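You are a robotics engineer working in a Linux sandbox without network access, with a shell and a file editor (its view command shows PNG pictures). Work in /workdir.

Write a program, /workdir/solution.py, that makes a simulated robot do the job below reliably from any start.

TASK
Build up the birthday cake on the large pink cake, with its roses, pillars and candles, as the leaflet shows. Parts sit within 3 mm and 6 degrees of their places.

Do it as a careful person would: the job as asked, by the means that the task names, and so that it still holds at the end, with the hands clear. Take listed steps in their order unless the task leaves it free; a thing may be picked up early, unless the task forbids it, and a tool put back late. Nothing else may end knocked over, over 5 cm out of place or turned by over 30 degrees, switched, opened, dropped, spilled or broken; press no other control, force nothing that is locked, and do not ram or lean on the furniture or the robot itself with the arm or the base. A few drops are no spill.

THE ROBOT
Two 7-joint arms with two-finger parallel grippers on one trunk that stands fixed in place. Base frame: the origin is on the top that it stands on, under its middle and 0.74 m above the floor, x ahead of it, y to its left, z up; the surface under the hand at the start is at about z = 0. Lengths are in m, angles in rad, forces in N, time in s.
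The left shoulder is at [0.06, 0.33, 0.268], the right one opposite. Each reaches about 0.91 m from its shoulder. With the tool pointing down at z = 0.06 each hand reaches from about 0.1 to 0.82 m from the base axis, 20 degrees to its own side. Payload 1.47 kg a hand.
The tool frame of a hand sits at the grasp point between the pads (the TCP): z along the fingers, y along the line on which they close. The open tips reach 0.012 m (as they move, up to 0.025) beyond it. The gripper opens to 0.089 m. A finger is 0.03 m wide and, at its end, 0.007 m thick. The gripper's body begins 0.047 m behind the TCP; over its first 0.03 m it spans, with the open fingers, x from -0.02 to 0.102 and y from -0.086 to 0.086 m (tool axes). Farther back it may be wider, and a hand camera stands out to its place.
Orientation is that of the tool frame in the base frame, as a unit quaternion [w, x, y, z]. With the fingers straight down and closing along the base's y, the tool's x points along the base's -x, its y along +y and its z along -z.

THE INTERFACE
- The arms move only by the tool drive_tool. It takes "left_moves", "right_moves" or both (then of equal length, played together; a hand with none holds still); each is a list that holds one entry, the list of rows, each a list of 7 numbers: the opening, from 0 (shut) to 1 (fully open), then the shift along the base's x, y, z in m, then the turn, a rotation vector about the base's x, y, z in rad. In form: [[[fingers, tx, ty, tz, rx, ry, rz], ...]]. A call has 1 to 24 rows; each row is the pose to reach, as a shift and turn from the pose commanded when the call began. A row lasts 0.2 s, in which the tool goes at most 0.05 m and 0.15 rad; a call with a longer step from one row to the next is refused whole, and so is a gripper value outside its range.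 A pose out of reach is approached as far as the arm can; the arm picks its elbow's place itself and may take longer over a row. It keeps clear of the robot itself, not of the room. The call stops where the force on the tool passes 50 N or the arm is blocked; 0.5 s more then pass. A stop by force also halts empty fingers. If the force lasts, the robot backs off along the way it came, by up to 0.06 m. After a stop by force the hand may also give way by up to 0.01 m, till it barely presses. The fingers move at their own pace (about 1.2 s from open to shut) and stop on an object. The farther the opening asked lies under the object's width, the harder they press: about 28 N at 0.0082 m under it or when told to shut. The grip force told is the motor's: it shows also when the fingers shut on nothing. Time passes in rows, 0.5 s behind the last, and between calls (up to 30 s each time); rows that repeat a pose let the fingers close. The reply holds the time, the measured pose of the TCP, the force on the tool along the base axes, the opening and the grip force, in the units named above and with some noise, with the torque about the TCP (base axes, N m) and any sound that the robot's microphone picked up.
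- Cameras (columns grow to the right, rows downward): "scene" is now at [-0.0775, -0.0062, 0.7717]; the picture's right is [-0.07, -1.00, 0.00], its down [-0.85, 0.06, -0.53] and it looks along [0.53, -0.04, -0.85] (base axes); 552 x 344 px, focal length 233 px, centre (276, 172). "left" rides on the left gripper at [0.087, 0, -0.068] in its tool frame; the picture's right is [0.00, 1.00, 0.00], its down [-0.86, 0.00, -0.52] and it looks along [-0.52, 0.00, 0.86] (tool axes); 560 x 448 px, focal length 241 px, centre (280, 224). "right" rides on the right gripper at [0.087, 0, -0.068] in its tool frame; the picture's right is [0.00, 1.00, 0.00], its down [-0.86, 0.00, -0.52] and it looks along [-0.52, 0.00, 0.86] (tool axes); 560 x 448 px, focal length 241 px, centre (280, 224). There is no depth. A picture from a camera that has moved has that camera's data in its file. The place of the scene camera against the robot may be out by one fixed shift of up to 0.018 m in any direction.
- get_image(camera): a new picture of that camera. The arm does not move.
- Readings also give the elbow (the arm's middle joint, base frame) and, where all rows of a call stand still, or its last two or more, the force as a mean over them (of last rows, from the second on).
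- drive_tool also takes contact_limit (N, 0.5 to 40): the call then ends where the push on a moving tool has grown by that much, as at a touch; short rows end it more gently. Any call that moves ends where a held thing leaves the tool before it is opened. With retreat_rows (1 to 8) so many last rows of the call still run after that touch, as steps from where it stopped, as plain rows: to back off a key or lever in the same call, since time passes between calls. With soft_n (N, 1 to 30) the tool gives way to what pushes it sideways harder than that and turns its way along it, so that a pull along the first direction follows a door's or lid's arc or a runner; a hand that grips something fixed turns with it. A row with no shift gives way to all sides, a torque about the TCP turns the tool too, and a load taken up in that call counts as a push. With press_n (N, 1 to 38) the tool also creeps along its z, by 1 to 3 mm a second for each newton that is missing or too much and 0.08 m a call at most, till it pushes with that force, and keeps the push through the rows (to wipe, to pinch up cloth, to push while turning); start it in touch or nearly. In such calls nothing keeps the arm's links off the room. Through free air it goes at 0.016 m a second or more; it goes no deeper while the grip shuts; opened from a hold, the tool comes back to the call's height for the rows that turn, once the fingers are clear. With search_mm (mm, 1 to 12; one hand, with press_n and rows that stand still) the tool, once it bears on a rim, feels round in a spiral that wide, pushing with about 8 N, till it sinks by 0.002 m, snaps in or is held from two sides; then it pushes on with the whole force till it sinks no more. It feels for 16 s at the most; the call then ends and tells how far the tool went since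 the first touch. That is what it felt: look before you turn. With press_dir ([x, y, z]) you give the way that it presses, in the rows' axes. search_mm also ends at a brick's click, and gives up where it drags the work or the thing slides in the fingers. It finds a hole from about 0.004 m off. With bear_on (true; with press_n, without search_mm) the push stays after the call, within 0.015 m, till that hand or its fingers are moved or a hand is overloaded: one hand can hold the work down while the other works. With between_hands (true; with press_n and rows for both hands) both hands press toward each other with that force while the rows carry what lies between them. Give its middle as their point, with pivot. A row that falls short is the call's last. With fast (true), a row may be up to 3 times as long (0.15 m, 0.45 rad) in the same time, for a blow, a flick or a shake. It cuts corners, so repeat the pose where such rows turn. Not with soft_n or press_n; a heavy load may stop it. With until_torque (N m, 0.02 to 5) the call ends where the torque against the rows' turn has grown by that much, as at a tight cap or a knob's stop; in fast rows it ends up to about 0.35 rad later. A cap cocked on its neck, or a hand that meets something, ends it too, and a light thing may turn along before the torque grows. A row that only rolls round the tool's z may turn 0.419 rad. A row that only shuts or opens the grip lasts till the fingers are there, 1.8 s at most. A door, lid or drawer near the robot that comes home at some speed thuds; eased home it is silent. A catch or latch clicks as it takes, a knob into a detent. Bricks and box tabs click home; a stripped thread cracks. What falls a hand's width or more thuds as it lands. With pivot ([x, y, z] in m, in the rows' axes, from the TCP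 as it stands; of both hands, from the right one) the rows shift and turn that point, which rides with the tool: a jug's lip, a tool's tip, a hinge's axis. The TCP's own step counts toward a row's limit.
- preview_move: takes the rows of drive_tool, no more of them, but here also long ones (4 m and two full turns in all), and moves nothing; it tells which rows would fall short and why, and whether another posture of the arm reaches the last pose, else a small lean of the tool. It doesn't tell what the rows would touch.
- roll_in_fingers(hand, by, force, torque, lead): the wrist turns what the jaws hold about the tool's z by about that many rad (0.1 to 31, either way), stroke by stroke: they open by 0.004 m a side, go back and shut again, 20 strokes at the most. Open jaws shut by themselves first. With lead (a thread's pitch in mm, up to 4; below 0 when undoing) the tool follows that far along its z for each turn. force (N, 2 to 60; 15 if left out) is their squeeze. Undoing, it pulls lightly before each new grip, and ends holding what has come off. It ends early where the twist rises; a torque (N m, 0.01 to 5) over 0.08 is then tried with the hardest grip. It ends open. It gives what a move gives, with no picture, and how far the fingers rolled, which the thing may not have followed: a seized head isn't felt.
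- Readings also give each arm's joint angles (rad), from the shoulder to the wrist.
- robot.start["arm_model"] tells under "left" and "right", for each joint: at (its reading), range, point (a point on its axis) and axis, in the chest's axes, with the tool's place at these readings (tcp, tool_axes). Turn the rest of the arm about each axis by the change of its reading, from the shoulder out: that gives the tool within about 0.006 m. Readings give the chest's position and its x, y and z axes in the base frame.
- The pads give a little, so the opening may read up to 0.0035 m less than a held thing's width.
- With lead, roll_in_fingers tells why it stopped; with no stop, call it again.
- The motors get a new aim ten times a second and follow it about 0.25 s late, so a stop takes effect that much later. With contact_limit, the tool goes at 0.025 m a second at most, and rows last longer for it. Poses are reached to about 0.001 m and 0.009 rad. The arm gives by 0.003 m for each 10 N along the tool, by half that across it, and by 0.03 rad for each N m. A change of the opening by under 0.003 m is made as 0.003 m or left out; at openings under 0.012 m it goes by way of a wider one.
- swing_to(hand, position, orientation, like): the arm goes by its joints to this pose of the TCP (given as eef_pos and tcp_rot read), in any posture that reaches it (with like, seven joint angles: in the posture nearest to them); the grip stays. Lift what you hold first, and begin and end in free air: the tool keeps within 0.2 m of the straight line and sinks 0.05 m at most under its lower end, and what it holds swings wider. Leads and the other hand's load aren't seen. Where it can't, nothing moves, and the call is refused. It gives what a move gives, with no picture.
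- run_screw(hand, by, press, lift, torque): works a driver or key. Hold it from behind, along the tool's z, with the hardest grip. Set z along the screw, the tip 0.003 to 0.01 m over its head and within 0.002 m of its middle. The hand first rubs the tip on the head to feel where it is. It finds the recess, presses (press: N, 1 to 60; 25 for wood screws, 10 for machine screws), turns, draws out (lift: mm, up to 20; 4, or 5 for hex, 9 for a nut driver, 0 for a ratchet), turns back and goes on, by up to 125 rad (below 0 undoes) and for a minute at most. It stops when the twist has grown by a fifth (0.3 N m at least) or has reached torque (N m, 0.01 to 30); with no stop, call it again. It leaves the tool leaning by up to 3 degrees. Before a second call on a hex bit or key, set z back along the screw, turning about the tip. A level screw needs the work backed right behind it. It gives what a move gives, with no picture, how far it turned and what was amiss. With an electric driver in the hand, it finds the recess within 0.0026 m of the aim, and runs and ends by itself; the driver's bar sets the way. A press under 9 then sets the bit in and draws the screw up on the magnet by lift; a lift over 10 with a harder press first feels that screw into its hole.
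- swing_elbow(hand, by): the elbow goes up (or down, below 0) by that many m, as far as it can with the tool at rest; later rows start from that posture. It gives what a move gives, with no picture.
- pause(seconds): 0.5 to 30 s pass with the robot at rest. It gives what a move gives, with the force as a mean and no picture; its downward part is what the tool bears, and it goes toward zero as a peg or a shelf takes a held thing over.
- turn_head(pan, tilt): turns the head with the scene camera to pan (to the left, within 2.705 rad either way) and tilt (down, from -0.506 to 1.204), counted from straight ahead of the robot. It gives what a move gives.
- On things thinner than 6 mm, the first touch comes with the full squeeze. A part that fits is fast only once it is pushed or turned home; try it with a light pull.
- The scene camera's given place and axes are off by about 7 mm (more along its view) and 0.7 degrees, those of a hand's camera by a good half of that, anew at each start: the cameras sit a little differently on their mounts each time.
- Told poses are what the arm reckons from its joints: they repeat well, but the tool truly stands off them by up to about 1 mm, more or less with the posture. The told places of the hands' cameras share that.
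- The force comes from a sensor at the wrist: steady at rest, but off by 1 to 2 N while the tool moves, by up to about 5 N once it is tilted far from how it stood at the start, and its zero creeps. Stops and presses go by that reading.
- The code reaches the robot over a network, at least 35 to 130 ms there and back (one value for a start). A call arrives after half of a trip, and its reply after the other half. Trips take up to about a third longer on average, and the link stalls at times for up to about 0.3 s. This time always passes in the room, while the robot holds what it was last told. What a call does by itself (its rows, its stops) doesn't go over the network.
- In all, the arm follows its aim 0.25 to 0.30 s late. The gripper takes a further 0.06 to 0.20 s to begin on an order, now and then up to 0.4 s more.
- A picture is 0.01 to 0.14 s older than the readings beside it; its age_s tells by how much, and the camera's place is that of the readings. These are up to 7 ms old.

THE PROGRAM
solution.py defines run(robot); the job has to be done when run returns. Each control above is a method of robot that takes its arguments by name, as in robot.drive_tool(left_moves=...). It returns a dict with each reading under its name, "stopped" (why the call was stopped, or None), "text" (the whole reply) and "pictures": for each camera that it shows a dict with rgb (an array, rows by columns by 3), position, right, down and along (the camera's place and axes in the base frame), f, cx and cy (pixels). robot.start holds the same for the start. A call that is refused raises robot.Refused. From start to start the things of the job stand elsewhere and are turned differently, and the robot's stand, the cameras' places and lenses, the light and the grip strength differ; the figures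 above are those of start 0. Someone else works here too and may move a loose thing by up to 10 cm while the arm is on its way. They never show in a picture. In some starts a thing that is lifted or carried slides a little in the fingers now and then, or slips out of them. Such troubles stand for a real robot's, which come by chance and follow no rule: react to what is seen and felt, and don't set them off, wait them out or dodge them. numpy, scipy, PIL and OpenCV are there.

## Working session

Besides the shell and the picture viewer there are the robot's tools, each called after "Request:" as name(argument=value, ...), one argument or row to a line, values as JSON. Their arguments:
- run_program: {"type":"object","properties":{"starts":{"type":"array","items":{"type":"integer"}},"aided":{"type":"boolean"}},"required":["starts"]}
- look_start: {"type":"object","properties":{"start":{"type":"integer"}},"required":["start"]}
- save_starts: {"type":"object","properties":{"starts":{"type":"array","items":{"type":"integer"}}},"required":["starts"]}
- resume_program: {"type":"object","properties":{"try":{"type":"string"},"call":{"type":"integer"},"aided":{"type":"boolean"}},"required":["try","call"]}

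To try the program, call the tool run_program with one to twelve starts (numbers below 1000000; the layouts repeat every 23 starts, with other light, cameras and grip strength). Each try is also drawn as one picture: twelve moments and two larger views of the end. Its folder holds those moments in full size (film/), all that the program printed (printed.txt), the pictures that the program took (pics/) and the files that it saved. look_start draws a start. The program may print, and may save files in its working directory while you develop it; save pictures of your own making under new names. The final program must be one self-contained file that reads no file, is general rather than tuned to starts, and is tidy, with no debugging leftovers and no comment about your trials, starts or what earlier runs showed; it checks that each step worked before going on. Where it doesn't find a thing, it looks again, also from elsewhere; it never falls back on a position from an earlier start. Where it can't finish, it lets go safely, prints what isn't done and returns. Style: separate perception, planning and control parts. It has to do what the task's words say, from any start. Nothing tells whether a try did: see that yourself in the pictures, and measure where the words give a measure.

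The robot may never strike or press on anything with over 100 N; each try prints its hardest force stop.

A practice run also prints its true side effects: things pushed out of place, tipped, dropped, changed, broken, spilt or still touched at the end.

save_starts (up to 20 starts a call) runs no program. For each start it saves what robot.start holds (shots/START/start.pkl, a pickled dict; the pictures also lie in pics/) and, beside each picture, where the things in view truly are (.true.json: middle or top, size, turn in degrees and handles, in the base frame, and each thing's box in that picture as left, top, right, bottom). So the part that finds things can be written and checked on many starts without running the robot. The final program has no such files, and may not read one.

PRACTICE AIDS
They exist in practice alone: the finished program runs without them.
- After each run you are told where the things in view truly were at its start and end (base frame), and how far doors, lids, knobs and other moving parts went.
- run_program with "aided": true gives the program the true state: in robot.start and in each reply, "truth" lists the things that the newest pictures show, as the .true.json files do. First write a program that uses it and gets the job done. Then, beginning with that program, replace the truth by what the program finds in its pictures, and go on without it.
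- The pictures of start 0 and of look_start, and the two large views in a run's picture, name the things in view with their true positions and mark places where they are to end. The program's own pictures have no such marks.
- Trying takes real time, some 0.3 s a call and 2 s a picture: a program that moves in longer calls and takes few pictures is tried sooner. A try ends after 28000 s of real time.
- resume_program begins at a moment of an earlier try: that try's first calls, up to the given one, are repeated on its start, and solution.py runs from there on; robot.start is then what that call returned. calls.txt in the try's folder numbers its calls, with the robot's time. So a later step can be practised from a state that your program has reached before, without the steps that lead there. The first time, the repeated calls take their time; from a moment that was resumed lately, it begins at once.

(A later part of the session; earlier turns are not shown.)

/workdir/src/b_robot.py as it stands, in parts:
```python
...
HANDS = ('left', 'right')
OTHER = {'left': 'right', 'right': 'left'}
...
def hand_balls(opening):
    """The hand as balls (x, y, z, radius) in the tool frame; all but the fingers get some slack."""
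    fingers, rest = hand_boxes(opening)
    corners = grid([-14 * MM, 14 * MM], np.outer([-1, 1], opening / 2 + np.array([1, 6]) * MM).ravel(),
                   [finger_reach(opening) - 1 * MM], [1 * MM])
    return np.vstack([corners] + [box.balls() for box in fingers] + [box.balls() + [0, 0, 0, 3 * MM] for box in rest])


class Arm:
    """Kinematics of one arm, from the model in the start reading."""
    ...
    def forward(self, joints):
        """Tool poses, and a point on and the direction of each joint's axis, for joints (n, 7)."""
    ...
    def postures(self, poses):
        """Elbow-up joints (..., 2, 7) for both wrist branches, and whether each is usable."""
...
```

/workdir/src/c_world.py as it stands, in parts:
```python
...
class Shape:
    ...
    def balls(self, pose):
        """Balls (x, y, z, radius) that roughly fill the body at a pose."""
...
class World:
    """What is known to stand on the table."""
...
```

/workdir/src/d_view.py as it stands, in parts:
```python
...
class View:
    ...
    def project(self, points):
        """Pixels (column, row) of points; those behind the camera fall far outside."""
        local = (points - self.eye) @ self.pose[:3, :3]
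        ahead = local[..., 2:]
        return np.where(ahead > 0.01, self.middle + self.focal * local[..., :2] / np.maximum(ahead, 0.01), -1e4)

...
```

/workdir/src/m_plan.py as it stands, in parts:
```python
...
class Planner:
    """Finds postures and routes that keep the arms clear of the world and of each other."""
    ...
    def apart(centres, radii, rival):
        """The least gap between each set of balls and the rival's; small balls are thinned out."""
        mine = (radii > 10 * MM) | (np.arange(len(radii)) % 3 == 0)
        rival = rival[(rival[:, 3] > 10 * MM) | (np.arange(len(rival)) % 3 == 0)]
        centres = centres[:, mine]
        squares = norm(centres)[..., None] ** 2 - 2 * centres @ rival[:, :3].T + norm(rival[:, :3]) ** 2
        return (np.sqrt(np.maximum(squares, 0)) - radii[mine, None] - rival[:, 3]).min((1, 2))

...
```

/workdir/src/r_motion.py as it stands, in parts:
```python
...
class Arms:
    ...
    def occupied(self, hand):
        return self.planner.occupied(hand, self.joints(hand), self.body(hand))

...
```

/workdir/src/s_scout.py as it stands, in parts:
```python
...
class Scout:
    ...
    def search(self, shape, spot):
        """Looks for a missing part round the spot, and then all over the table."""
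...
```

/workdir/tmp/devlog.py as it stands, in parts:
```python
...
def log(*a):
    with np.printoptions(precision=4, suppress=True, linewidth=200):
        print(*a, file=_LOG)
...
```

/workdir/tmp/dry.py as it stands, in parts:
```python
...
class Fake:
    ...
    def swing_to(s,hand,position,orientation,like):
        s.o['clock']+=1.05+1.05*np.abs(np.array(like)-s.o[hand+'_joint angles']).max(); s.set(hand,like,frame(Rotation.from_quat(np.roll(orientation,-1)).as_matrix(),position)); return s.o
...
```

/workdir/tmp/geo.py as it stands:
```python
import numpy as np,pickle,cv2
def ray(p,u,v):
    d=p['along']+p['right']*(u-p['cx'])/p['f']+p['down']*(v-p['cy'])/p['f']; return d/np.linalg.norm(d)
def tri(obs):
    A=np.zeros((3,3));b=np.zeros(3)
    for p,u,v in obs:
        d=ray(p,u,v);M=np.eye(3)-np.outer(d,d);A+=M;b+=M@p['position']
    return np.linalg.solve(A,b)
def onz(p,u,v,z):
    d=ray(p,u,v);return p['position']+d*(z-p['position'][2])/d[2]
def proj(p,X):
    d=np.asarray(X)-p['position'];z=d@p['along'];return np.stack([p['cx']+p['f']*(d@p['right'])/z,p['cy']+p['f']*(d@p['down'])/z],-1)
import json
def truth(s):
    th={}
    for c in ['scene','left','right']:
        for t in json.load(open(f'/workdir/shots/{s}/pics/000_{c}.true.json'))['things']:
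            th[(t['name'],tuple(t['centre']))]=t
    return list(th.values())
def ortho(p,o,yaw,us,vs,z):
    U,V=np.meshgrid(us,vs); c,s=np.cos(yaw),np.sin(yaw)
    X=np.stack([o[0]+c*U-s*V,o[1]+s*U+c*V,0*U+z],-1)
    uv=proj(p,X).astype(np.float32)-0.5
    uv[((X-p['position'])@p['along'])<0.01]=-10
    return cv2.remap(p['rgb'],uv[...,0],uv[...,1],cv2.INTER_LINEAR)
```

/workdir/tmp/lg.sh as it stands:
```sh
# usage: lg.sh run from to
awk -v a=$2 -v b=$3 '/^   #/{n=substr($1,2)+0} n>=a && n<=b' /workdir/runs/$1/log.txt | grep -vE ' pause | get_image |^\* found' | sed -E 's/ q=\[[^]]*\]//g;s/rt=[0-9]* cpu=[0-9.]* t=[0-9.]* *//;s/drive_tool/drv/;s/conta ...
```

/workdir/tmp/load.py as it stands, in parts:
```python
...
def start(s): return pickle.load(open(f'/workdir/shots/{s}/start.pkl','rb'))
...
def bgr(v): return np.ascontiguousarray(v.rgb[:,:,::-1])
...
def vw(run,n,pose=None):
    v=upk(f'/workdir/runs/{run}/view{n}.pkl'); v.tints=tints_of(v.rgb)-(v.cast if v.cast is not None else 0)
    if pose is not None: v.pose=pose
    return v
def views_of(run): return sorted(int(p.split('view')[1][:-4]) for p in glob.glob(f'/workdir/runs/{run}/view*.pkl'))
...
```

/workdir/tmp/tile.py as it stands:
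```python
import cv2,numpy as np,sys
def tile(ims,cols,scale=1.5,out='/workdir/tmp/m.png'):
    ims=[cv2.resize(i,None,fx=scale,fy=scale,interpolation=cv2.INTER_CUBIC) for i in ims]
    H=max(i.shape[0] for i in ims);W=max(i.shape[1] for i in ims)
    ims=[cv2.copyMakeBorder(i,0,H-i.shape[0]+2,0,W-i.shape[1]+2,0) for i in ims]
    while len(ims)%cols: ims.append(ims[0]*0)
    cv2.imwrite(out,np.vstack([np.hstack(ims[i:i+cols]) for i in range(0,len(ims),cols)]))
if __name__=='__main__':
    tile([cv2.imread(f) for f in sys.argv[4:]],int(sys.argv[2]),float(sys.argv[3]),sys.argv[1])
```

```bash
cd /workdir; cat src/m_plan.py; sed -n 60,134p src/b_robot.py
```

```text
# ======================================================================================
# Planning: postures, routes and viewpoints
# ======================================================================================

JOINT_WEIGHTS = np.array([1.0, 1.0, 1.0, 1.0, 0.7, 0.7, 0.4])
ROUTE_GAP = 12 * MM


def camera_poses(mount, target, eyes, dips=(0.1, 0.4), rolls=12):
    """Tool poses (eyes, dips, rolls) that show the target from the eyes, `dip` above the picture's middle."""
    sight = axes_along(target - eyes)[:, None, None]
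    spin = about(2, np.linspace(0, 2 * np.pi, rolls, endpoint=False))
    axes = sight @ spin @ about(0, -np.array(dips))[:, None]
    return frame(axes, eyes[:, None, None]) @ inverse(mount)


def strain(joints):
    """A cost for postures that lie near the wrist's limits or its singularity."""
    return (2 * np.maximum(np.abs(joints[..., [4, 6]]) - 1.9, 0).sum(-1)
            + 3 * np.maximum(0.45 - np.abs(joints[..., 5]), 0))


class Planner:
    """Finds postures and routes that keep the arms clear of the world and of each other."""

    def __init__(self, start, world):
        self.arms = {hand: Arm(start, hand) for hand in HANDS}
        self.world = world
        self.random = np.random.default_rng(0)

    def clearance(self, hand, joints, body, rival=None, ignore=()):
        """The least gap for each posture (n, 7); `body` and `rival` are the hand's and the other arm's balls."""
        centres, radii = self.arms[hand].balls(joints, body)
        gaps = self.world.clearance(centres, radii, ignore)
        first_of_hand = len(Arm.BALL_RADII)
        own = self.apart(centres[:, first_of_hand:], radii[first_of_hand:], self.arms[hand].column)
        column = self.arms[OTHER[hand]].column
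        other = self.apart(centres, radii, column if rival is None else np.vstack([column, rival]))
        return np.minimum(gaps, np.minimum(own, other))

    @staticmethod
    def apart(centres, radii, rival):
        """The least gap between each set of balls and the rival's; small balls are thinned out."""
        mine = (radii > 10 * MM) | (np.arange(len(radii)) % 3 == 0)
        rival = rival[(rival[:, 3] > 10 * MM) | (np.arange(len(rival)) % 3 == 0)]
        centres = centres[:, mine]
        squares = norm(centres)[..., None] ** 2 - 2 * centres @ rival[:, :3].T + norm(rival[:, :3]) ** 2
        return (np.sqrt(np.maximum(squares, 0)) - radii[mine, None] - rival[:, 3]).min((1, 2))

    def occupied(self, hand, joints, body):
        """The balls (x, y, z, radius) of the arm in each of the postures, as one list."""
        centres, radii = self.arms[hand].balls(np.atleast_2d(joints), body)
        return np.c_[centres.reshape(-1, 3), np.tile(radii, len(centres))]

    def tracks(self, hand, paths):
        """For paths of poses (n, k, 4, 4): which can be followed, and with what joints (m, k, 7)."""
        joints, usable = self.arms[hand].postures(paths)
        joints, usable = np.swapaxes(joints, 1, 2), usable.all(1)
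        usable &= np.abs(np.diff(joints, axis=2)).max((2, 3), initial=0) < 0.7
        return np.nonzero(usable)[0], joints[usable]

    def choose(self, hand, poses, costs, now, body, rival=None, count=4):
        """A few cheap and unlike poses that can be taken with a gap all round, as (cost, hand, pose, joints)."""
        index, joints = self.tracks(hand, poses[:, None])
        joints, found = joints[:, 0], []
        costs = costs[index] + 0.25 * norm((joints - now) * JOINT_WEIGHTS) + strain(joints)
        costs += 1.5 * self.crowding(hand, poses[index])
        order = np.argsort(costs)[:1500]
        for batch in np.split(order, range(60, len(order), 60)) if len(order) else ():
            for i in batch[self.clearance(hand, joints[batch], body, rival) >= ROUTE_GAP + 5 * MM]:
                if all(np.abs(joints[i] - option[3]).max() > 0.5 for option in found):
                    barred = self.clearance(hand, np.linspace(now, joints[i], 8), body, rival).min() < -0.03
                    found.append((costs[i] + barred, hand, poses[index[i]], joints[i]))
            if len(found) >= count:
                break
        return sorted(found, key=lambda option: option[0])[:2 * count]

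    def crowding(self, hand, tools):
        """How near the wrist comes to the other arm's shoulder, from 0 to 1."""
        wrists = tools[:, :3, 3] - 0.15 * tools[:, :3, 2]
        return ramp(norm((wrists - self.arms[OTHER[hand]].shoulder)[:, :2]), 0.5, 0.25)

    def viewpoints(self, hand, mount, points, blockers, earlier, ranges, elevations, now, body, rival):
        """Views of the points past the blockers, from another side than the earlier eyes; as `choose` gives them."""
        target = points.mean(0)
        azimuth, elevation, span = grid(np.arange(24) * np.pi / 12, elevations, ranges).T
        ways = direction(azimuth, elevation)
        eyes = target + ways * span[:, None]
        near = [solid for solid in blockers if solid.distance(target) < max(ranges)]
        hidden = np.mean([np.min([solid.hit(point, unit(eyes - point)) for solid in near], 0) < span for point in points], 0)
        costs = 8 * hidden + 10 * (span - ranges[0]) + np.abs(elevation - elevations[0])
        for eye in earlier:
            costs += 3 * ramp(np.abs(ways @ unit(eye - target)), 0.3, 1) ** 2
        poses = camera_poses(mount, target, eyes, (0.15, 0.45))
        costs = np.broadcast_to(costs[:, None, None], poses.shape[:3])
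        return self.choose(hand, poses.reshape(-1, 4, 4), costs.ravel(), now, body, rival)

    def route(self, hand, start, goal, body, rival):
        """Postures to swing through from start to goal, found on a small lazy roadmap; None if there are none."""
        arm = self.arms[hand]
        ends = self.clearance(hand, np.array([start, goal]), body, rival)
        blends = start + np.array([0, 1, 0.5, 0.25, 0.75])[:, None] * (goal - start)
        lift, fold = grid([0.12, 0.3, 0.55], [0, 1]).T
        detours = lift[:, None] * arm.signs * (np.outer(fold, np.eye(7)[3]) - np.eye(7)[1])
        vias = (blends[:, None] + detours).reshape(-1, 7)
        spread = self.random.normal(0, 1, (4, *vias.shape)) * [0.3, 0.15, 0, 0.3, 0.45, 0.4, 0.4]
        vias = np.vstack([vias, *(vias + spread)])
        vias = np.clip(vias, arm.low + arm.LIMIT_MARGIN, arm.high - arm.LIMIT_MARGIN)
        tools = arm.forward(vias)[0]
        fit = (self.clearance(hand, vias, body, rival) > ROUTE_GAP) & (tools[:, 2, 3] < 0.62) & (tools[:, 0, 3] > 0.1)
        nodes = np.vstack([start, goal, vias[fit]])
        needs = np.r_[np.minimum(ends - 1 * MM, ROUTE_GAP), np.full(fit.sum(), ROUTE_GAP)]
        lengths = norm((nodes[:, None] - nodes) * JOINT_WEIGHTS) + 0.6
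        checked = set()
        while len(checked) < 400:
            steps = shortest_path(lengths)
            if steps is None:
                break
            fresh = [edge for edge in zip(steps, steps[1:]) if edge not in checked]
            if not fresh:
                return nodes[steps[1:]]
            a, b = fresh[0]
            checked.add((a, b))
            if not self.edge_is_clear(hand, nodes[a], nodes[b], needs[a], needs[b], body, rival):
                lengths[a, b] = lengths[b, a] = np.inf
        return None

    def edge_is_clear(self, hand, a, b, need_a, need_b, body, rival):
        """Whether the straight way between two postures keeps its gap; near the ends theirs will do."""
        sweep = np.abs(b - a) @ [0.6, 0.6, 0.4, 0.5, 0.25, 0.25, 0.11]
        share = np.linspace(0, 1, 3 + int(sweep / 0.02))
        need = np.minimum(ROUTE_GAP, np.minimum(need_a + 0.05 * sweep * share, need_b + 0.05 * sweep * (1 - share)))
        return all((self.clearance(hand, a + share[some, None] * (b - a), body, rival) >= need[some]).all()
                   for some in (np.s_[1::5], np.s_[:]))

    def is_direct(self, hand, a, b):
        """Whether the tool keeps as near the straight line between two postures as one swing has to."""
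        tools = self.arms[hand].forward(np.linspace(a, b, 12))[0][:, :3, 3]
        stray = norm(tools - np.linspace(tools[0], tools[-1], 12)).max()
        return stray < 0.15 and tools[:, 2].min() > min(tools[0, 2], tools[-1, 2]) - 0.035


class Coverage:
    """Picks views, one after the other, that show a patch of the table from several sides."""

    def __init__(self, planner, mounts, points, heights, blockers=()):
        self.planner, self.points, self.blockers = planner, points, blockers
        self.seen = []
        self.options = {}
        middle = points.mean(0)
        for hand in HANDS:
            targets = points[planner.random.integers(len(points), size=110)]
            eyes = targets + planner.random.normal(0, 0.07, targets.shape)
            eyes[:, 2] = planner.random.uniform(*heights, len(eyes))
            poses = np.concatenate([camera_poses(mounts[hand], target + (middle - target) * 0.15, eye[None], [0.3], 10)
                                    for target, eye in zip(targets, eyes)]).reshape(-1, 4, 4)
            places = poses[:, :3, 3]
            roomy = (places[:, 0] > 0.15) & (norm((places - planner.arms[OTHER[hand]].shoulder)[:, :2]) > 0.32)
            poses = poses[roomy & planner.arms[hand].postures(poses)[1].any(-1)]
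            self.options[hand] = poses, *self.sight(poses @ mounts[hand])

    def sight(self, cameras):
        """How well each camera shows each point past the fingers, and along which ray."""
        rays = self.points - cameras[:, None, :3, 3]
        local, distance, rays = rays @ cameras[:, :3, :3], norm(rays), unit(rays)
        across, down = np.moveaxis(local[..., :2] / np.maximum(local[..., 2:], 1e-3), -1, 0)
        shown = (down > -0.82) & (((np.abs(across) < 1.05) & (down < 0.14)) | ((np.abs(across) < 0.28) & (down < 0.6)))
        for solid in self.blockers:
            shown &= np.array([solid.hit(camera[:3, 3], ray) for camera, ray in zip(cameras, rays)]) > distance
        return shown * np.minimum(0.38 / distance, 1) ** 2 * ramp(-rays[..., 2], 0.4, 0.7), rays

    def note(self, camera):
        self.seen.append([x[0] for x in self.sight(camera[None])])

    def next_views(self, hand, now, body):
        """The best views for this hand, as Planner.choose gives them."""
        poses, gain, rays = self.options[hand]
        for earlier, earlier_rays in self.seen:
            alike = ramp(np.einsum('nmi,mi->nm', rays, earlier_rays), 0.85, 0.98)
            gain = gain * (1 - np.sqrt(earlier) * (0.45 + 0.5 * alike))
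        far = np.maximum(norm(poses[:, :3, 3] - self.planner.arms[OTHER[hand]].shoulder), 0.1)
        near = norm(poses[:, :3, 3] - self.planner.arms[hand].shoulder)
        return self.planner.choose(hand, poses, near / far * 0.5 - 5 * np.log(gain.mean(1) + 1e-4), now, body)


def shortest_path(lengths):
    """The nodes of the shortest way from node 0 to node 1, or None."""
    cost, before = lengths[0].copy(), np.zeros(len(lengths), int)
    for _ in range(3):
        through = cost[:, None] + lengths
        better = through.min(0) < cost
        before[better], cost[better] = through.argmin(0)[better], through.min(0)[better]
    steps = [1]
    while steps[-1] != 0:
        steps.append(int(before[steps[-1]]))
    return steps[::-1] if np.isfinite(cost[1]) else None


    COLUMN = [(0, 0.11), (0.08, 0.07), (0.14, 0.07), (0.2, 0.07), (0.26, 0.075)]
    UPPER_ARM = [(0, 82), (0.17, 82), (0.35, 82), (0.35, 40), (0.35, 0), (0.6, 0)]
    BALL_RADII = np.array([56, 56, 56, 56, 56, 60, 60, 60, 60, 60, 85, 70, 62, 62, 70, 58, 58, 58]) * MM

    def __init__(self, start, hand):
        model = start['arm_model'][hand]
        chest = frame(np.array(start['chest axes']).T, start['chest position'])
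        self.low, self.high = np.array(model['range']).T
        self.points = transform(chest, np.array(model['point']))
        self.axes = unit(np.array(model['axis']) @ chest[:3, :3].T)
        tool_axes = rotation(rotation_vector(np.array(model['tool_axes']).T))
        self.tool = chest @ frame(tool_axes, model['tcp'])
        self.tool, self.points, self.axes = (x[0] for x in self.forward(-np.array([model['at']])))
        self.shoulder = self.points[1]
        self.column = np.array([[*(self.shoulder - UP * drop), radius] for drop, radius in self.COLUMN])
        self.signs = np.sign(self.axes[range(7), [2, 1, 2, 1, 2, 1, 2]])

    def forward(self, joints):
        """Tool poses, and a point on and the direction of each joint's axis, for joints (n, 7)."""
        turns = rotation(joints[:, :, None] * self.axes)
        axes, shift = np.tile(np.eye(3), (len(joints), 1, 1)), np.zeros((len(joints), 3))
        points, directions = [], []
        for j in range(7):
            points.append(axes @ self.points[j] + shift)
            directions.append(axes @ self.axes[j])
            axes = axes @ turns[:, j]
            shift = points[-1] - axes @ self.points[j]
        return frame(axes, shift) @ self.tool, np.stack(points, 1), np.stack(directions, 1)

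    def postures(self, poses):
        """Elbow-up joints (..., 2, 7) for both wrist branches, and whether each is usable."""
        upper, fore, wrist = np.diff(self.points[[1, 3, 4, 6]], axis=0)
        motion = (poses @ inverse(self.tool))[..., None, :, :]
        turned = motion[..., :3, :3]
        flange = turned @ self.points[6] + motion[..., :3, 3] - self.shoulder
        branch = np.array([1.0, -1.0])
        centre = (flange - turned[..., 2] * wrist[2]) * np.ones((2, 1))
        for _ in range(9):
            span, swivel = norm(centre), azimuth_of(centre)
            slope = np.arctan2(norm(centre[..., :2]), centre[..., 2])
            spread = (upper @ upper - fore @ fore) / span
            cosines = (span + spread) / 2 / norm(upper), (span - spread) / 2 / norm(fore)
            lean = slope - np.arccos(np.clip(cosines[0], -1, 1)) - np.arctan2(upper[0], upper[2])
            bend = slope + np.arccos(np.clip(cosines[1], -1, 1)) - np.arctan2(fore[0], fore[2])
            forearm = about(2, swivel) @ about(1, bend)
            rest = np.swapaxes(forearm, -1, -2) @ turned
            twist = np.arctan2(branch * rest[..., 1, 2], branch * rest[..., 0, 2])
            nod = branch * np.arccos(np.clip(rest[..., 2, 2], -1, 1))
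            previous, centre = centre, flange - forearm @ about(2, twist) @ about(1, nod) @ wrist
        roll = np.arctan2(branch * rest[..., 2, 1], -branch * rest[..., 2, 0])
        joints = np.stack([swivel, lean, 0 * lean, bend - lean, twist, nod, roll], -1) * self.signs
        usable = (norm(centre - previous) < 2 * MM) & (np.maximum(*np.abs(cosines)) < 0.992)
        within = (joints > self.low + self.LIMIT_MARGIN) & (joints < self.high - self.LIMIT_MARGIN)
        return joints, usable & within.all(-1)

    def balls(self, joints, hand):
        """Centres (n, m, 3) and radii (m) of balls that cover the arm and the hand's balls."""
        tools, points, axes = self.forward(joints)
        shoulder, upper_end, elbow, wrist, flange = (points[:, j] for j in (1, 2, 3, 4, 6))
        along = axes[:, 4] * np.sign(np.sum(axes[:, 4] * (wrist - elbow), -1))[:, None]
        inward, across = (-np.sign(self.shoulder[1]) * self.signs[j] * axes[:, j] for j in (1, 3))
        centres = [shoulder + (upper_end - shoulder) * share + inward * aside * MM for share, aside in self.UPPER_ARM]
        centres += [(centres[-1] + elbow + across * 0.05) / 2] + [elbow + across * aside for aside in (-0.05, 0, 0.05)]
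        centres += [wrist - along * back for back in (0.33, 0.26, 0.19, 0.12, 0.05)]
        centres += [wrist - axes[:, 5] * 0.04, wrist + axes[:, 5] * 0.04, (2 * wrist + flange) / 3]
        centres = np.concatenate([np.stack(centres, 1), transform(tools, hand[:, :3])], 1)
        return centres, np.r_[self.BALL_RADII, hand[:, 3]]

    def solids(self, joints, tool, opening):
        """The arm and its hand as solids, to tell what they hide."""
        centres, radii = self.balls(joints[None], np.zeros((0, 4)))
        balls = np.vstack([self.column, np.c_[centres[0], radii]])
        return [Ball(ball[:3], ball[3]) for ball in balls] + [box.moved(tool) for box in sum(hand_boxes(opening), [])]
```

```bash
cd /workdir; python3 - <<'E'
exec(open('/workdir/tmp/load.py').read())
run='019_start19'; ims=[]
for n in (521,526,532,537,543,570):
    v=vw(run,n); p=v.project(np.array([0.497,0.161,0.15])); o=np.round(p).astype(int)-[110,80]
    M=np.array([[2,0,-o[0]*2],[0,2,-o[1]*2]],float); ims.append(cv2.warpAffine(bgr(v),M,(440,320),flags=cv2.INTER_CUBIC))
cv2.imwrite('tmp/m.png',np.vstack([np.hstack(ims[:3]),np.hstack(ims[3:])]))
for n in views_of(run):
    v=vw(run,n)
    for t in v.truth or []:
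        if 'leaflet' in t['name'] and n>400: print(n,t['centre'],t.get('yaw'),end='; ')
E
grep -n -i "leaflet" runs/019_start19/log.txt | head; ls runs/019_start19 | grep -v pkl
```

```text
408 [0.172, -0.032, 0.133] 88.0; 460 [0.172, -0.032, 0.133] 88.0; 463 [0.172, -0.032, 0.133] 88.0; 468 [0.172, -0.032, 0.133] 88.0; 479 [0.172, -0.032, 0.133] 88.0; 483 [0.172, -0.032, 0.133] 88.0; 492 [0.172, -0.032, 0.133] 88.0; 495 [0.172, -0.032, 0.133] 88.0; 499 [0.172, -0.032, 0.133] 88.0; 502 [0.172, -0.032, 0.133] 88.0; 507 [0.172, -0.032, 0.133] 88.0; 518 [0.172, -0.032, 0.133] 88.0; 537 [0.172, -0.032, 0.133] 88.0; 540 [0.172, -0.032, 0.133] 88.0; 543 [0.172, -0.032, 0.133] 88.0; 560 [0.172, -0.032, 0.133] 88.0; 585 [0.189, -0.002, 0.133] 89.0; 589 [0.189, -0.002, 0.133] 89.0; 624 [0.189, -0.002, 0.133] 89.0; 661 [0.189, -0.002, 0.133] 89.0; 665 [0.189, -0.002, 0.133] 89.0; 54:* leaflet [ 0.1993 -0.0345  0.1325] [ 0.892  -0.0332  0.4509] 0.45 []
61:* leaflet [ 0.1995 -0.0344  0.1325] [ 0.8919 -0.0339  0.4509] 0.44 [([0.172, -0.032, 0.133], 88.0)]
791:* MOVED cake leaflet [ 0.172 -0.032  0.133] [ 0.189 -0.002  0.133] 0 None
calls.txt
film
film.png
log.txt
pics
printed.txt
solution.py
```

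View /workdir/tmp/m.png

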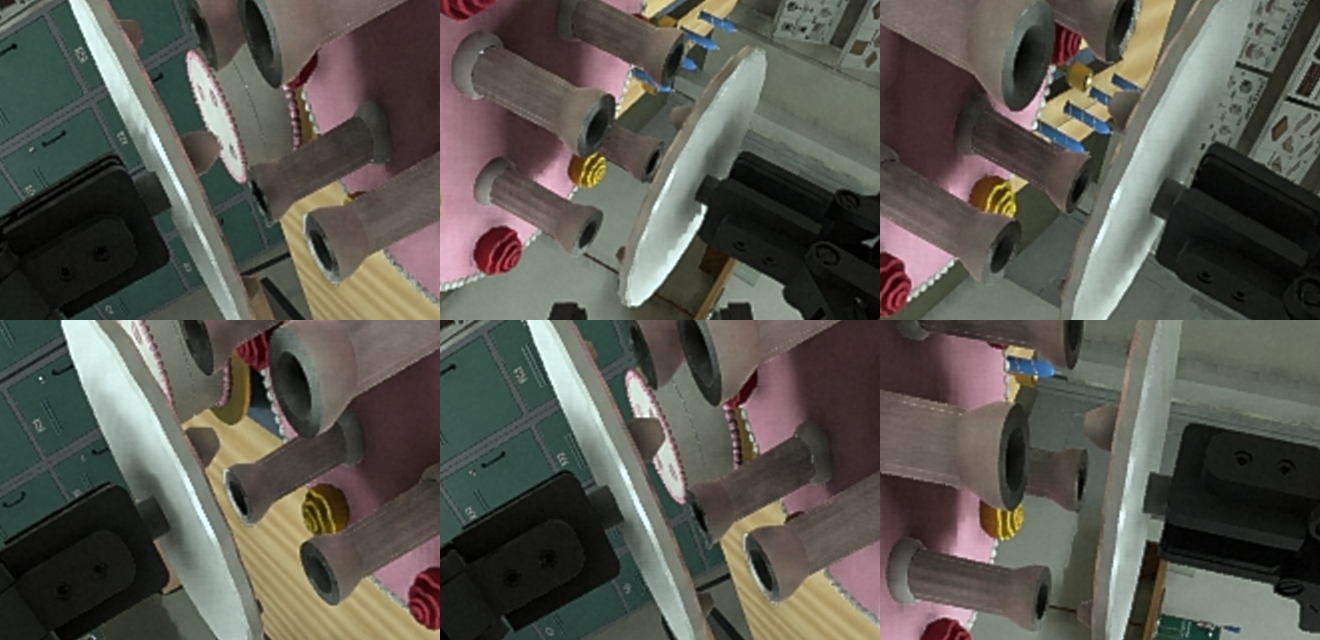

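```bash
cd /workdir; bash tmp/lg.sh 019_start18 618 700 130 | grep -v '^ #.* sw' | grep -v 'drv [lr].* n=' | head -50; grep -E '^   #(56[0-9]|57[0-3]) ' runs/019_start19/log.txt | grep swing | cut -c1-260; for r in runs/01[4-9]_start*; do echo $r $(grep '^\* feet' $r/log.txt | awk '{printf "%s/%.0f ", $3,$4}'); done
```

```text
* MOVED separator plate [ 0.598 -0.166 0.03 ] [0.5 0.039 0.177] 3 None
* offset right 625 [-0.1 1.2 -0.5] 0.51 0.28 d=0.16 el=57
* offset left 633 [0.3 0. 0.9] 0.3 0.78 d=0.18 el=19
* held at [0.498 0.039 0.177] err [-1.6 0.2 0.6] tilt 2/4 fit 0.33 moved [-0.4 -0.5 0.1] 2.0
* feet 0.41 36.44531456750234
* offset right 636 [-0.4 0.5 -0.1] 0.53 0.27 d=0.16 el=59
* offset left 639 [ 0.3 -0.8 0.9] 0.28 0.78 d=0.18 el=20
* held at [0.499 0.041 0.175] err [-0.5 -0.4 -0.5] tilt 4/4 fit 0.30 moved [ 1. 0.2 -1.5] 4.2
* feet 0.26 39.735713539388975
* offset right 646 [-0.3 0.7 -0.2] 0.51 0.23 d=0.17 el=62
* offset left 653 [ 0.3 -1.1 0.7] 0.33 0.79 d=0.18 el=19
* held at [0.499 0.04 0.177] err [-1.1 0. -0.6] tilt 2/2 fit 0.31 moved [0.4 0.2 0.5] 1.5
* feet 0.31 40.941826718090084
 #656 drv cl=3.0 right n=14 d=[ 0.2 -0.8 -8.9] p=[0.4975, 0.0401, 0.1861] F=[-0.5, 0.3, 0.2] w=0.0117 STOPPED r6 as much as was as
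 #660 drv cl=3.0 right n=13 d=[ 0.1 -0.5 -8.5] p=[0.4971, 0.0398, 0.186] F=[-0.5, 0.1, 0.6] w=0.0117 STOPPED r6 as much as was ask
 #664 drv cl=3.0 right n=13 d=[ 0. 0.2 -8.7] p=[0.4977, 0.0397, 0.1797] F=[0.2, 0.11, 1.26] w=0.0117
* offset right 668 [-0.3 0.3 -0.1] 0.51 0.22 d=0.17 el=63
* offset left 671 [ 0.4 -1.3 1. ] 0.22 0.78 d=0.18 el=19
* held at [0.499 0.039 0.177] err [-0.7 -1.3 -0.4] tilt 4/6 fit 0.36 moved [ 1. -0.4 0. ] 3.9
* feet 0.25 39.49273018971885
 #678 drv cl=3.0 right n=13 d=[-0.2 -0.2 -8.2] p=[0.4959, 0.0393, 0.179] F=[-0.35, 0.17, -0.24] w=0.0117
 #679 drv cl=6.5 right n=5 d=[ 0. 0. -3.4] p=[0.496, 0.0391, 0.1767] F=[-0.48, -0.09, 1.37] w=0.0117
 #680 drv cl=4.89 right n=3 d=[ 0. 0. -1.1] p=[0.496, 0.039, 0.1758] F=[-0.44, -0.23, 1.95] w=0.0117
* pressed, short 0.2
* MOVED separator plate [0.5 0.039 0.177] [0.499 0.041 0.148] 0 None
* offset right 687 [-0.3 0.9 -0.3] 0.3 0.49 d=0.19 el=69
* height 2.8 0.31
* TAMP l b0 t0 w0 c0.0
 #692 drv cl=6.5 left n=6 d=[ 0. 0. -5.5] p=[0.4984, 0.0414, 0.1917] F=[-0.43, 0.32, -0.36] w=0.0
 #693 drv cl=6.26 left n=3 d=[ 0. 0. -0.4] p=[0.4985, 0.0414, 0.1918] F=[-0.45, 0.36, -0.49] w=0.0
 #694 drv cl=6.39 left n=3 d=[ 0. 0. -0.5] p=[0.4986, 0.0412, 0.1915] F=[-0.54, 0.18, 1.01] w=0.0
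* pressed, short 0.2
* offset left 698 [-0.2 -0.2 0.2] 0.28 0.51 d=0.19 el=63
* height -0.2 0.47
* SEATED plate at [0.499 0.041 0.148] err [-1.2 -0.2 -0.5] tilt 0/0
== STATE 698 small cake 1 t=1086.2 rt=1675
   #562 swing_to rt=1226 cpu=0.5 t=805.3  right err=[ 0.5 -0.6  0.3] dq=0.01 p=[0.4749, -0.1555, 0.3303] F=[0.2, -0.3, -0.3] w=0.0312 q=[0.39, -0.1, 0.01, 1.86, 0.0, 1.38, 0.0]
   #563 swing_to rt=1229 cpu=0.0 t=807.9  left err=[0.2 0.3 0.6] dq=0.04 p=[0.4975, 0.1616, 0.2249] F=[0.3, 0.0, -1.1] w=0.012 q=[0.41, 0.01, -0.04, 2.04, 0.0, 1.1, -1.11]
   #567 swing_to rt=1239 cpu=0.4 t=813.1  right err=[ 0.1  0.4 -0. ] dq=0.04 p=[0.5369, -0.0618, 0.2212] F=[0.4, 0.1, -0.4] w=0.0312 q=[0.47, -0.03, 0.03, 2.45, -0.1, 0.0, -0.9]
   #568 swing_to rt=1244 cpu=0.0 t=816.1  right err=[0.1 0.1 0.4] dq=1.16 p=[0.4857, 0.0401, 0.1784] F=[0.1, 0.3, -0.3] w=0.0312 q=[-0.42, 1.19, 1.16, 2.51, -0.2, -1.15, -2.77]
   #572 swing_to rt=1254 cpu=0.2 t=822.2  left err=[-0.3  0.1 -0.4] dq=0.03 p=[0.405, 0.5067, 0.2288] F=[0.1, -0.2, -1.1] w=0.012 q=[-0.44, -0.49, -0.04, 2.6, -0.0, 0.74, 0.43]
   #573 swing_to rt=1256 cpu=0.0 t=823.6  left err=[-0.6 -0.4 -0.5] dq=0.01 p=[0.2901, 0.5469, 0.0884] F=[0.0, -0.4, -0.7] w=0.012 q=[-0.74, -0.27, -0.01, 2.78, 0.0, 0.63, 0.94]
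runs/014_start0
runs/014_start1
runs/014_start19
runs/014_start3 0.15/42
runs/014_start4 0.19/88
runs/014_start5
runs/014_start6 0.14/10 0.23/3
runs/014_start7
runs/015_start3
runs/016_start3
runs/017_start3
runs/018_start3
runs/019_start13 0.33/32 0.19/44
runs/019_start14 0.33/42 0.37/49
runs/019_start18 0.41/36 0.26/40 0.31/41 0.25/39
runs/019_start19 0.31/66 0.11/12 0.04/7 0.05/15 0.05/70 0.0/43 0.0/43 0.0/43 0.0/43 0.0/43 0.0/43
runs/019_start2
runs/019_start5
runs/019_start8
runs/019_start9
```

```bash
cd /workdir; cat tmp/devlog.py; for r in runs/01[4-9]_start*; do grep -H 'swing_to' $r/log.txt | awk '{for(i=1;i<=NF;i++) if($i ~ /^dq=/){split($i,a,"="); if(a[2]>0.2) print}}' | sed -E 's/runs\///;s/\/log.txt: *//;s/rt=.*t=[0-9.]* //;s/F=.*w=[0-9.]*//' ; done | cut -c1-200; cat runs/01[4-9]_start*/log.txt | grep -c swing_to; grep -h REFUSED runs/01[4-9]_start*/log.txt | cut -c1-330 | head
```

```text
import pickle, time
_LOG = open('log.txt', 'a', buffering=1)
def log(*a):
    with np.printoptions(precision=4, suppress=True, linewidth=200):
        print(*a, file=_LOG)
class Spy:
    """dev only: logs every call"""
    def __init__(s, robot):
        s.r = robot; s.start = robot.start; s.Refused = robot.Refused; s.n = 0; s.t0 = time.time(); s.truth = None; s.cpu = time.process_time()
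    def __getattr__(s, name):
        f = getattr(s.r, name)
        def call(**kw):
            s.n += 1; cpu = time.process_time() - s.cpu
            try: o = f(**kw)
            except s.Refused as e:
                log(f'#{s.n}', name, 'REFUSED', e); s.n -= 1; raise
            s.cpu = time.process_time()
            s.truth = o.get('truth', s.truth)
            hs = [h for h in HANDS if kw.get('hand') == h or h + '_moves' in kw]
            txt = f'   #{s.n} {name} rt={time.time()-s.t0:.0f} cpu={cpu:.1f} t={o.get("clock")} ' + ' '.join(f'{k}={v}' for k, v in kw.items() if k not in ('left_moves','right_moves','position','orientation','like','hand'))
            for h in hs:
                if name == 'drive_tool': txt += f' {h} n={len(kw[h+"_moves"][0])} d={np.round(np.array(kw[h+"_moves"][0][-1][1:4])*1000,1)}'
                if name == 'swing_to': txt += f' {h} err={np.round((np.array(o[h+"_eef_pos"])-kw["position"])*1000,1)} dq={np.abs(np.array(o[h+"_joint angles"])-kw["like"]).max():.2f}'
                txt += f' p={o[h+"_eef_pos"]} F={o.get(h+"_mean force",o[h+"_force"])} w={o[h+"_opening"]} q={np.round(o[h+"_joint angles"],2).tolist()}'
            if o.get('stopped'): txt += ' STOPPED ' + str(o['stopped'])
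            odd = {k: v for k, v in o.items() if not k.startswith(('left_','right_','chest','head','truth','text','pictures','clock','stopped','arm_model')) and 'allow' not in k}
            if odd: txt += ' ' + str(odd)
            log(txt); return o
        return call
014_start19#498 swing_to  left err=[-0.  0. -0.] dq=0.29 p=[0.2539, 0.7314, 0.3047]  q=[-0.84, -0.04, -0.28, 1.84, 0.0, 1.43, 0.43]
014_start19#507 swing_to  right err=[-0.2 -0.2 -0.3] dq=0.24 p=[0.3088, -0.1917, 0.1223]  q=[0.57, -0.06, 0.24, 2.47, -0.4, 1.27, -1.04]
014_start3#363 swing_to  right err=[-0.3  0.   0.3] dq=0.60 p=[0.443, -0.0718, 0.2047]  q=[0.52, 0.58, 0.6, 2.52, 1.04, -1.61, -0.26]
014_start3#403 swing_to  right err=[ 0.5 -0.7 -0.3] dq=0.23 p=[0.4226, -0.0317, 0.2125]  q=[0.47, 0.02, 0.22, 2.07, -0.01, 1.06, -1.66]
014_start4#762 swing_to  right err=[-0.2 -0.7  0. ] dq=0.22 p=[0.5389, -0.2394, 0.1259]  q=[0.27, 0.04, -0.18, 2.51, -1.05, 0.08, -0.73]
014_start4#797 swing_to  left err=[-0.4 -0.1 -0.1] dq=0.28 p=[0.3682, -0.0193, 0.1187]  q=[0.45, 0.03, 0.28, 2.46, 1.16, 0.53, 1.8]
014_start4#802 swing_to  left err=[0.3 0.3 0.1] dq=0.33 p=[0.3324, 0.0304, 0.0834]  q=[0.51, 0.03, 0.32, 2.47, -0.02, 0.64, -0.79]
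014_start6#435 swing_to  right err=[0.3 0.1 0.8] dq=0.41 p=[0.4829, 0.1417, 0.1964]  q=[0.99, 0.7, -0.41, 2.16, -0.48, -1.22, 0.39] {'hardest press of base, trunk or arm so far': '45 N'}
014_start7#31 swing_to  right err=[-0.7 -2.   0.7] dq=0.21 p=[0.5093, -0.332, 0.4207]  q=[0.21, -0.05, -0.21, 1.54, -0.0, 1.65, -1.0]
018_start3#674 swing_to  left err=[ 0.4 -0.6  0.2] dq=0.55 p=[0.278, 0.4036, 0.0987]  q=[-0.02, 0.02, -0.55, 2.49, 0.26, 1.36, -1.65]
019_start13#51 swing_to  right err=[ 0.1 -0.1 -0.1] dq=0.23 p=[0.5391, -0.4687, 0.3499]  q=[0.23, -0.04, -0.23, 1.87, -0.68, 1.31, 1.17]
019_start13#451 swing_to  left err=[ 0.  -0.  -0.1] dq=0.27 p=[0.3872, 0.033, 0.1538]  q=[0.6, 0.04, 0.27, 2.93, 0.26, -0.78, -1.81]
019_start13#484 swing_to  right err=[ 0.   0.2 -0.1] dq=0.23 p=[0.4284, -0.0543, 0.2288]  q=[0.41, -0.03, 0.23, 2.07, 0.0, 1.1, -1.67]
019_start14#155 swing_to  left err=[-0.4  0.1 -0.1] dq=0.22 p=[0.4043, 0.0016, 0.1675]  q=[0.26, -0.03, 0.22, 2.54, 1.74, 0.86, -0.59]
019_start14#487 swing_to  left err=[0.  0.4 0.2] dq=1.37 p=[0.5087, 0.1099, 0.1604]  q=[-1.01, 1.59, 1.24, 1.81, -2.86, -0.64, -0.48]
019_start18#135 swing_to  left err=[ 0.1 -1.4 -0.4] dq=0.21 p=[0.51, 0.3286, 0.4196]  q=[0.21, -0.05, -0.19, 1.55, -0.01, 1.64, 0.01]
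019_start18#193 swing_to  left err=[ 0.1 -0.9 -0.3] dq=0.21 p=[0.4744, 0.1539, 0.4197]  q=[0.61, -0.05, -0.2, 1.54, -0.01, 1.65, 1.01]
019_start18#832 swing_to  left err=[ 0.3 -0.4  0.2] dq=0.21 p=[0.4094, 0.2998, 0.0904]  q=[0.07, -0.06, 0.22, 2.56, -0.55, 0.83, -1.85]
019_start19#405 swing_to  left err=[0.1 0.3 0.5] dq=0.36 p=[0.4615, 0.2039, 0.2104]  q=[0.06, 0.02, -0.36, 2.7, 1.75, 1.5, 0.42]
019_start19#568 swing_to  right err=[0.1 0.1 0.4] dq=1.16 p=[0.4857, 0.0401, 0.1784]  q=[-0.42, 1.19, 1.16, 2.51, -0.2, -1.15, -2.77]
019_start2#59 swing_to  right err=[-0.2  0.7  0.3] dq=0.21 p=[0.4743, -0.154, 0.4203]  q=[0.61, -0.05, -0.2, 1.54, -0.01, 1.65, -0.99]
019_start2#60 swing_to  right err=[ 0.3 -0.2  0.1] dq=0.21 p=[0.4748, -0.1549, 0.4201]  q=[0.61, -0.05, -0.2, 1.54, -0.01, 1.65, -0.99]
019_start2#61 swing_to  right err=[ 0.2 -0.2  0.1] dq=0.21 p=[0.4747, -0.1549, 0.4201]  q=[0.61, -0.05, -0.2, 1.54, -0.01, 1.65, -0.99]
019_start2#62 swing_to  right err=[ 0.2 -0.2  0.1] dq=0.21 p=[0.4747, -0.1549, 0.4201]  q=[0.61, -0.05, -0.2, 1.54, -0.01, 1.65, -0.99]
019_start9#97 swing_to  left err=[-0.2  0.5  0. ] dq=0.21 p=[0.5006, 0.2411, 0.42]  q=[0.41, -0.05, -0.2, 1.55, -0.01, 1.64, 1.0]
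2696
#87 swing_to REFUSED it found no way there; nothing moved
#427 swing_to REFUSED it found no way there; nothing moved
#429 swing_to REFUSED it found no way there; nothing moved
#429 swing_to REFUSED it found no way there; nothing moved
#138 swing_to REFUSED it found no way there; nothing moved
#319 swing_to REFUSED it found no way there; nothing moved
#393 swing_to REFUSED it found no way there; nothing moved
#286 swing_to REFUSED it found no way there; nothing moved
#362 swing_to REFUSED it found no way there; nothing moved
#67 swing_to REFUSED it found no way there; nothing moved
```

```bash
cd /workdir; sed -n 1,59p src/b_robot.py; grep -E '^ *56[5-9]|^ *570' runs/019_start19/calls.txt | cut -c1-400; python3 - <<'E'
exec(open('/workdir/tmp/load.py').read())
s=start(0); print(np.array(s['arm_model']['right']['range']).T)
E
```

```text
# ======================================================================================
# Models: the robot
# ======================================================================================

HANDS = ('left', 'right')
OTHER = {'left': 'right', 'right': 'left'}
WIDEST = 89 * MM
PAD_HALF_WIDTH, PAD_LENGTH = 15 * MM, 38 * MM
MOUNT = frame(np.array([[0, 1, 0], [-0.8558, 0, -0.5173], [-0.5173, 0, 0.8558]]).T, (0.087, 0, -0.068))
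HEAD_POST = [Cylinder(np.zeros(3), UP, 0.2, 0.06), Box(frame(origin=(0.02, 0, 0.13)), (0.09, 0.035, 0.07)),
             Cylinder(np.array([-0.05, 0, 0.15]), UP, 0.75, 0.075)]


def finger_reach(opening):
    """How far the finger tips stand beyond the tool's origin; they swing on 55 mm links."""
    sideways = 35.5 * MM - (WIDEST - opening) / 2
    return np.sqrt((55 * MM) ** 2 - sideways ** 2) - 30 * MM


def hand_boxes(opening):
    """The hand in the tool frame, as two lists of boxes: the fingers and the rest."""
    gap, tip = opening / 2 / MM, finger_reach(opening) / MM
    knuckle = np.array([46, -44]) + np.array([32, -21]) * opening / WIDEST

    def block(centre, half, axes=np.eye(3)):
        return Box(frame(axes, np.array(centre) * MM), np.array(half) * MM)

    def link(side, a, b, half_x, half_y):
        ends = [np.array([0, side * y, z]) * MM for y, z in (a, b)]
        return Box.between(*ends, half_x * MM, half_y * MM)

    fingers, rest = [], []
    for side in (-1, 1):
        fingers += [block((0, side * (gap + 3.5), tip - 19), (15, 3.5, 19)),
                    block((0, side * (gap + 8.5), tip - 27), (9, 4.5, 18))]
        rest += [link(side, (gap + 10, tip - 47), (20, -68), 15, 7),
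                 link(side, (gap + 13, tip - 45), knuckle, 9, 9),
                 link(side, knuckle, (35, -85), 9, 9),
                 block((0, side * 47, -165), (10, 10, 10))]
    rest += [block((4.5, 0, -66), (27, 51, 19)), block((0, 0, -112), (37, 50, 37)),
             block((-44, 0, -100), (14, 17, 20)), block((0, 0, -225), (40, 40, 78)),
             block((95, 0, -82), (16, 16, 16), MOUNT[:3, :3]),
             Box.between(np.array([85, 0, -92]) * MM, np.array([38, 0, -124]) * MM, 7 * MM, 7 * MM)]
    return fingers, rest


@functools.lru_cache(64)
def hand_balls(opening):
    """The hand as balls (x, y, z, radius) in the tool frame; all but the fingers get some slack."""
    fingers, rest = hand_boxes(opening)
    corners = grid([-14 * MM, 14 * MM], np.outer([-1, 1], opening / 2 + np.array([1, 6]) * MM).ravel(),
                   [finger_reach(opening) - 1 * MM], [1 * MM])
    return np.vstack([corners] + [box.balls() for box in fingers] + [box.balls() + [0, 0, 0, 3 * MM] for box in rest])


class Arm:
    """Kinematics of one arm, from the model in the start reading."""

    LIMIT_MARGIN = np.array([0.3, 0.15, 0.3, 0.15, 0.35, 0.12, 0.4])
565 810.4 s pause
566 810.4 s get_image
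567 813.1 s swing_to
568 816.1 s swing_to
569 817.1 s pause
570 817.2 s get_image
[[-3.0543 -2.0246 -3.0543 -0.0524 -3.0543 -1.6581 -3.0543]
 [ 3.0543  2.0595  3.0543  3.1591  3.0543  3.1067  3.0543]]
```

```bash
cd /workdir; cat > tmp/t51.py <<'E'
exec(open('/workdir/tmp/load.py').read())
import re
s=start(0); A={h:Arm(s,h) for h in HANDS}; P=Planner(s,World())
rows=[]
for f in sorted(glob.glob('/workdir/runs/01[4-9]_start*/log.txt')):
    last={}
    for l in open(f):
        m=re.search(r'#(\d+) swing_to.* (left|right) err.*dq=([\d.]+).* q=(\[.*?\])',l)
        if m:
            h=m.group(2); q=np.array(eval(m.group(4))); T=A[h].forward(q[None])[0]
            J,ok=A[h].postures(T); J=J[0]; d=np.abs(J-q).max(1); k=np.argmin(np.abs(d-float(m.group(3))))
            c,r=A[h].balls(J[k][None],hand_balls(0.03)); n=len(Arm.BALL_RADII)
            fore=np.c_[c[0,10:15],r[10:15]]
            g=P.apart(c[:,n:],r[n:],fore)[0]
            o=OTHER[h]; go=9
            if o in last: go=P.apart(c,r,P.occupied(o,last[o],hand_balls(.03)))[0]
            rows.append((f.split('/')[-2],m.group(1),h,float(m.group(3)),J[k],q,g,go,last.get(h)))
        for m in re.finditer(r'(left|right) (?:n=|err=).*? q=(\[.*?\])',l): last[m.group(1)]=np.array(eval(m.group(2)))
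for r in rows:
    if r[3]>.3: print(r[0],r[1],r[2],r[3],np.round(r[4],2),r[5],round(r[6],3),round(r[7],3),r[8])
J=np.array([r[4] for r in rows]); D=np.array([r[3] for r in rows])
for a,b in [(-1.7,-1.4),(-1.4,-1.2),(-1.2,-1),(-1,-.7),(-.7,-.3),(-.3,.3),(.3,1),(1,2),(2,3.2)]:
    m=(J[:,5]>a)&(J[:,5]<=b); print(a,b,m.sum(),np.sort(D[m])[-4:])
E
OMP_NUM_THREADS=1 python3 tmp/t51.py
```

```text
014_start3 363 right 0.6 [ 1.12  0.47  0.    2.56  1.15 -1.35 -0.1 ] [ 0.52  0.58  0.6   2.52  1.04 -1.61 -0.26] -0.085 0.039 [ 0.78  0.17  0.03  2.66  0.9  -0.8  -0.29]
014_start4 802 left 0.33 [ 0.83  0.03 -0.    2.47 -0.    0.64 -0.8 ] [ 0.51  0.03  0.32  2.47 -0.02  0.64 -0.79] -0.004 0.132 [ 0.48 -0.09  0.3   2.46  0.6   0.59  0.49]
014_start6 435 right 0.41 [ 0.64  0.65  0.    2.19 -0.49 -1.13  0.15] [ 0.99  0.7  -0.41  2.16 -0.48 -1.22  0.39] -0.082 0.064 [ 0.35  0.24  0.    2.05 -0.34 -0.08  0.  ]
018_start3 674 left 0.55 [-0.57  0.02 -0.    2.49  0.25  1.36 -1.64] [-0.02  0.02 -0.55  2.49  0.26  1.36 -1.65] 0.012 0.398 [ 0.51  0.04 -0.08  2.37 -0.45  1.32 -1.86]
019_start14 487 left 1.37 [-0.07  0.92 -0.    1.96 -1.49 -1.51 -1.3 ] [-1.01  1.59  1.24  1.81 -2.86 -0.64 -0.48] -0.084 0.072 [-0.04  0.44 -0.    2.47 -0.34 -1.06 -2.28]
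019_start19 405 left 0.36 [-0.3   0.02 -0.    2.7   1.75  1.49  0.42] [ 0.06  0.02 -0.36  2.7   1.75  1.5   0.42] 0.013 0.397 [ 0.35  0.04 -0.09  2.12  0.87  1.22 -0.09]
019_start19 568 right 1.16 [ 0.59  0.63  0.    2.44 -0.29 -1.37 -1.72] [-0.42  1.19  1.16  2.51 -0.2  -1.15 -2.77] -0.085 0.051 [ 0.47 -0.03  0.03  2.45 -0.1   0.   -0.9 ]
-1.7 -1.4 16 [0.04 0.04 0.04 1.37]
-1.4 -1.2 17 [0.04 0.05 0.6  1.16]
-1.2 -1 41 [0.05 0.06 0.06 0.41]
-1 -0.7 50 [0.12 0.16 0.17 0.27]
-0.7 -0.3 84 [0.12 0.13 0.13 0.13]
-0.3 0.3 83 [0.14 0.15 0.18 0.22]
0.3 1 690 [0.21 0.22 0.28 0.33]
1 2 1656 [0.24 0.29 0.36 0.55]
2 3.2 35 [0.07 0.07 0.07 0.09]
```

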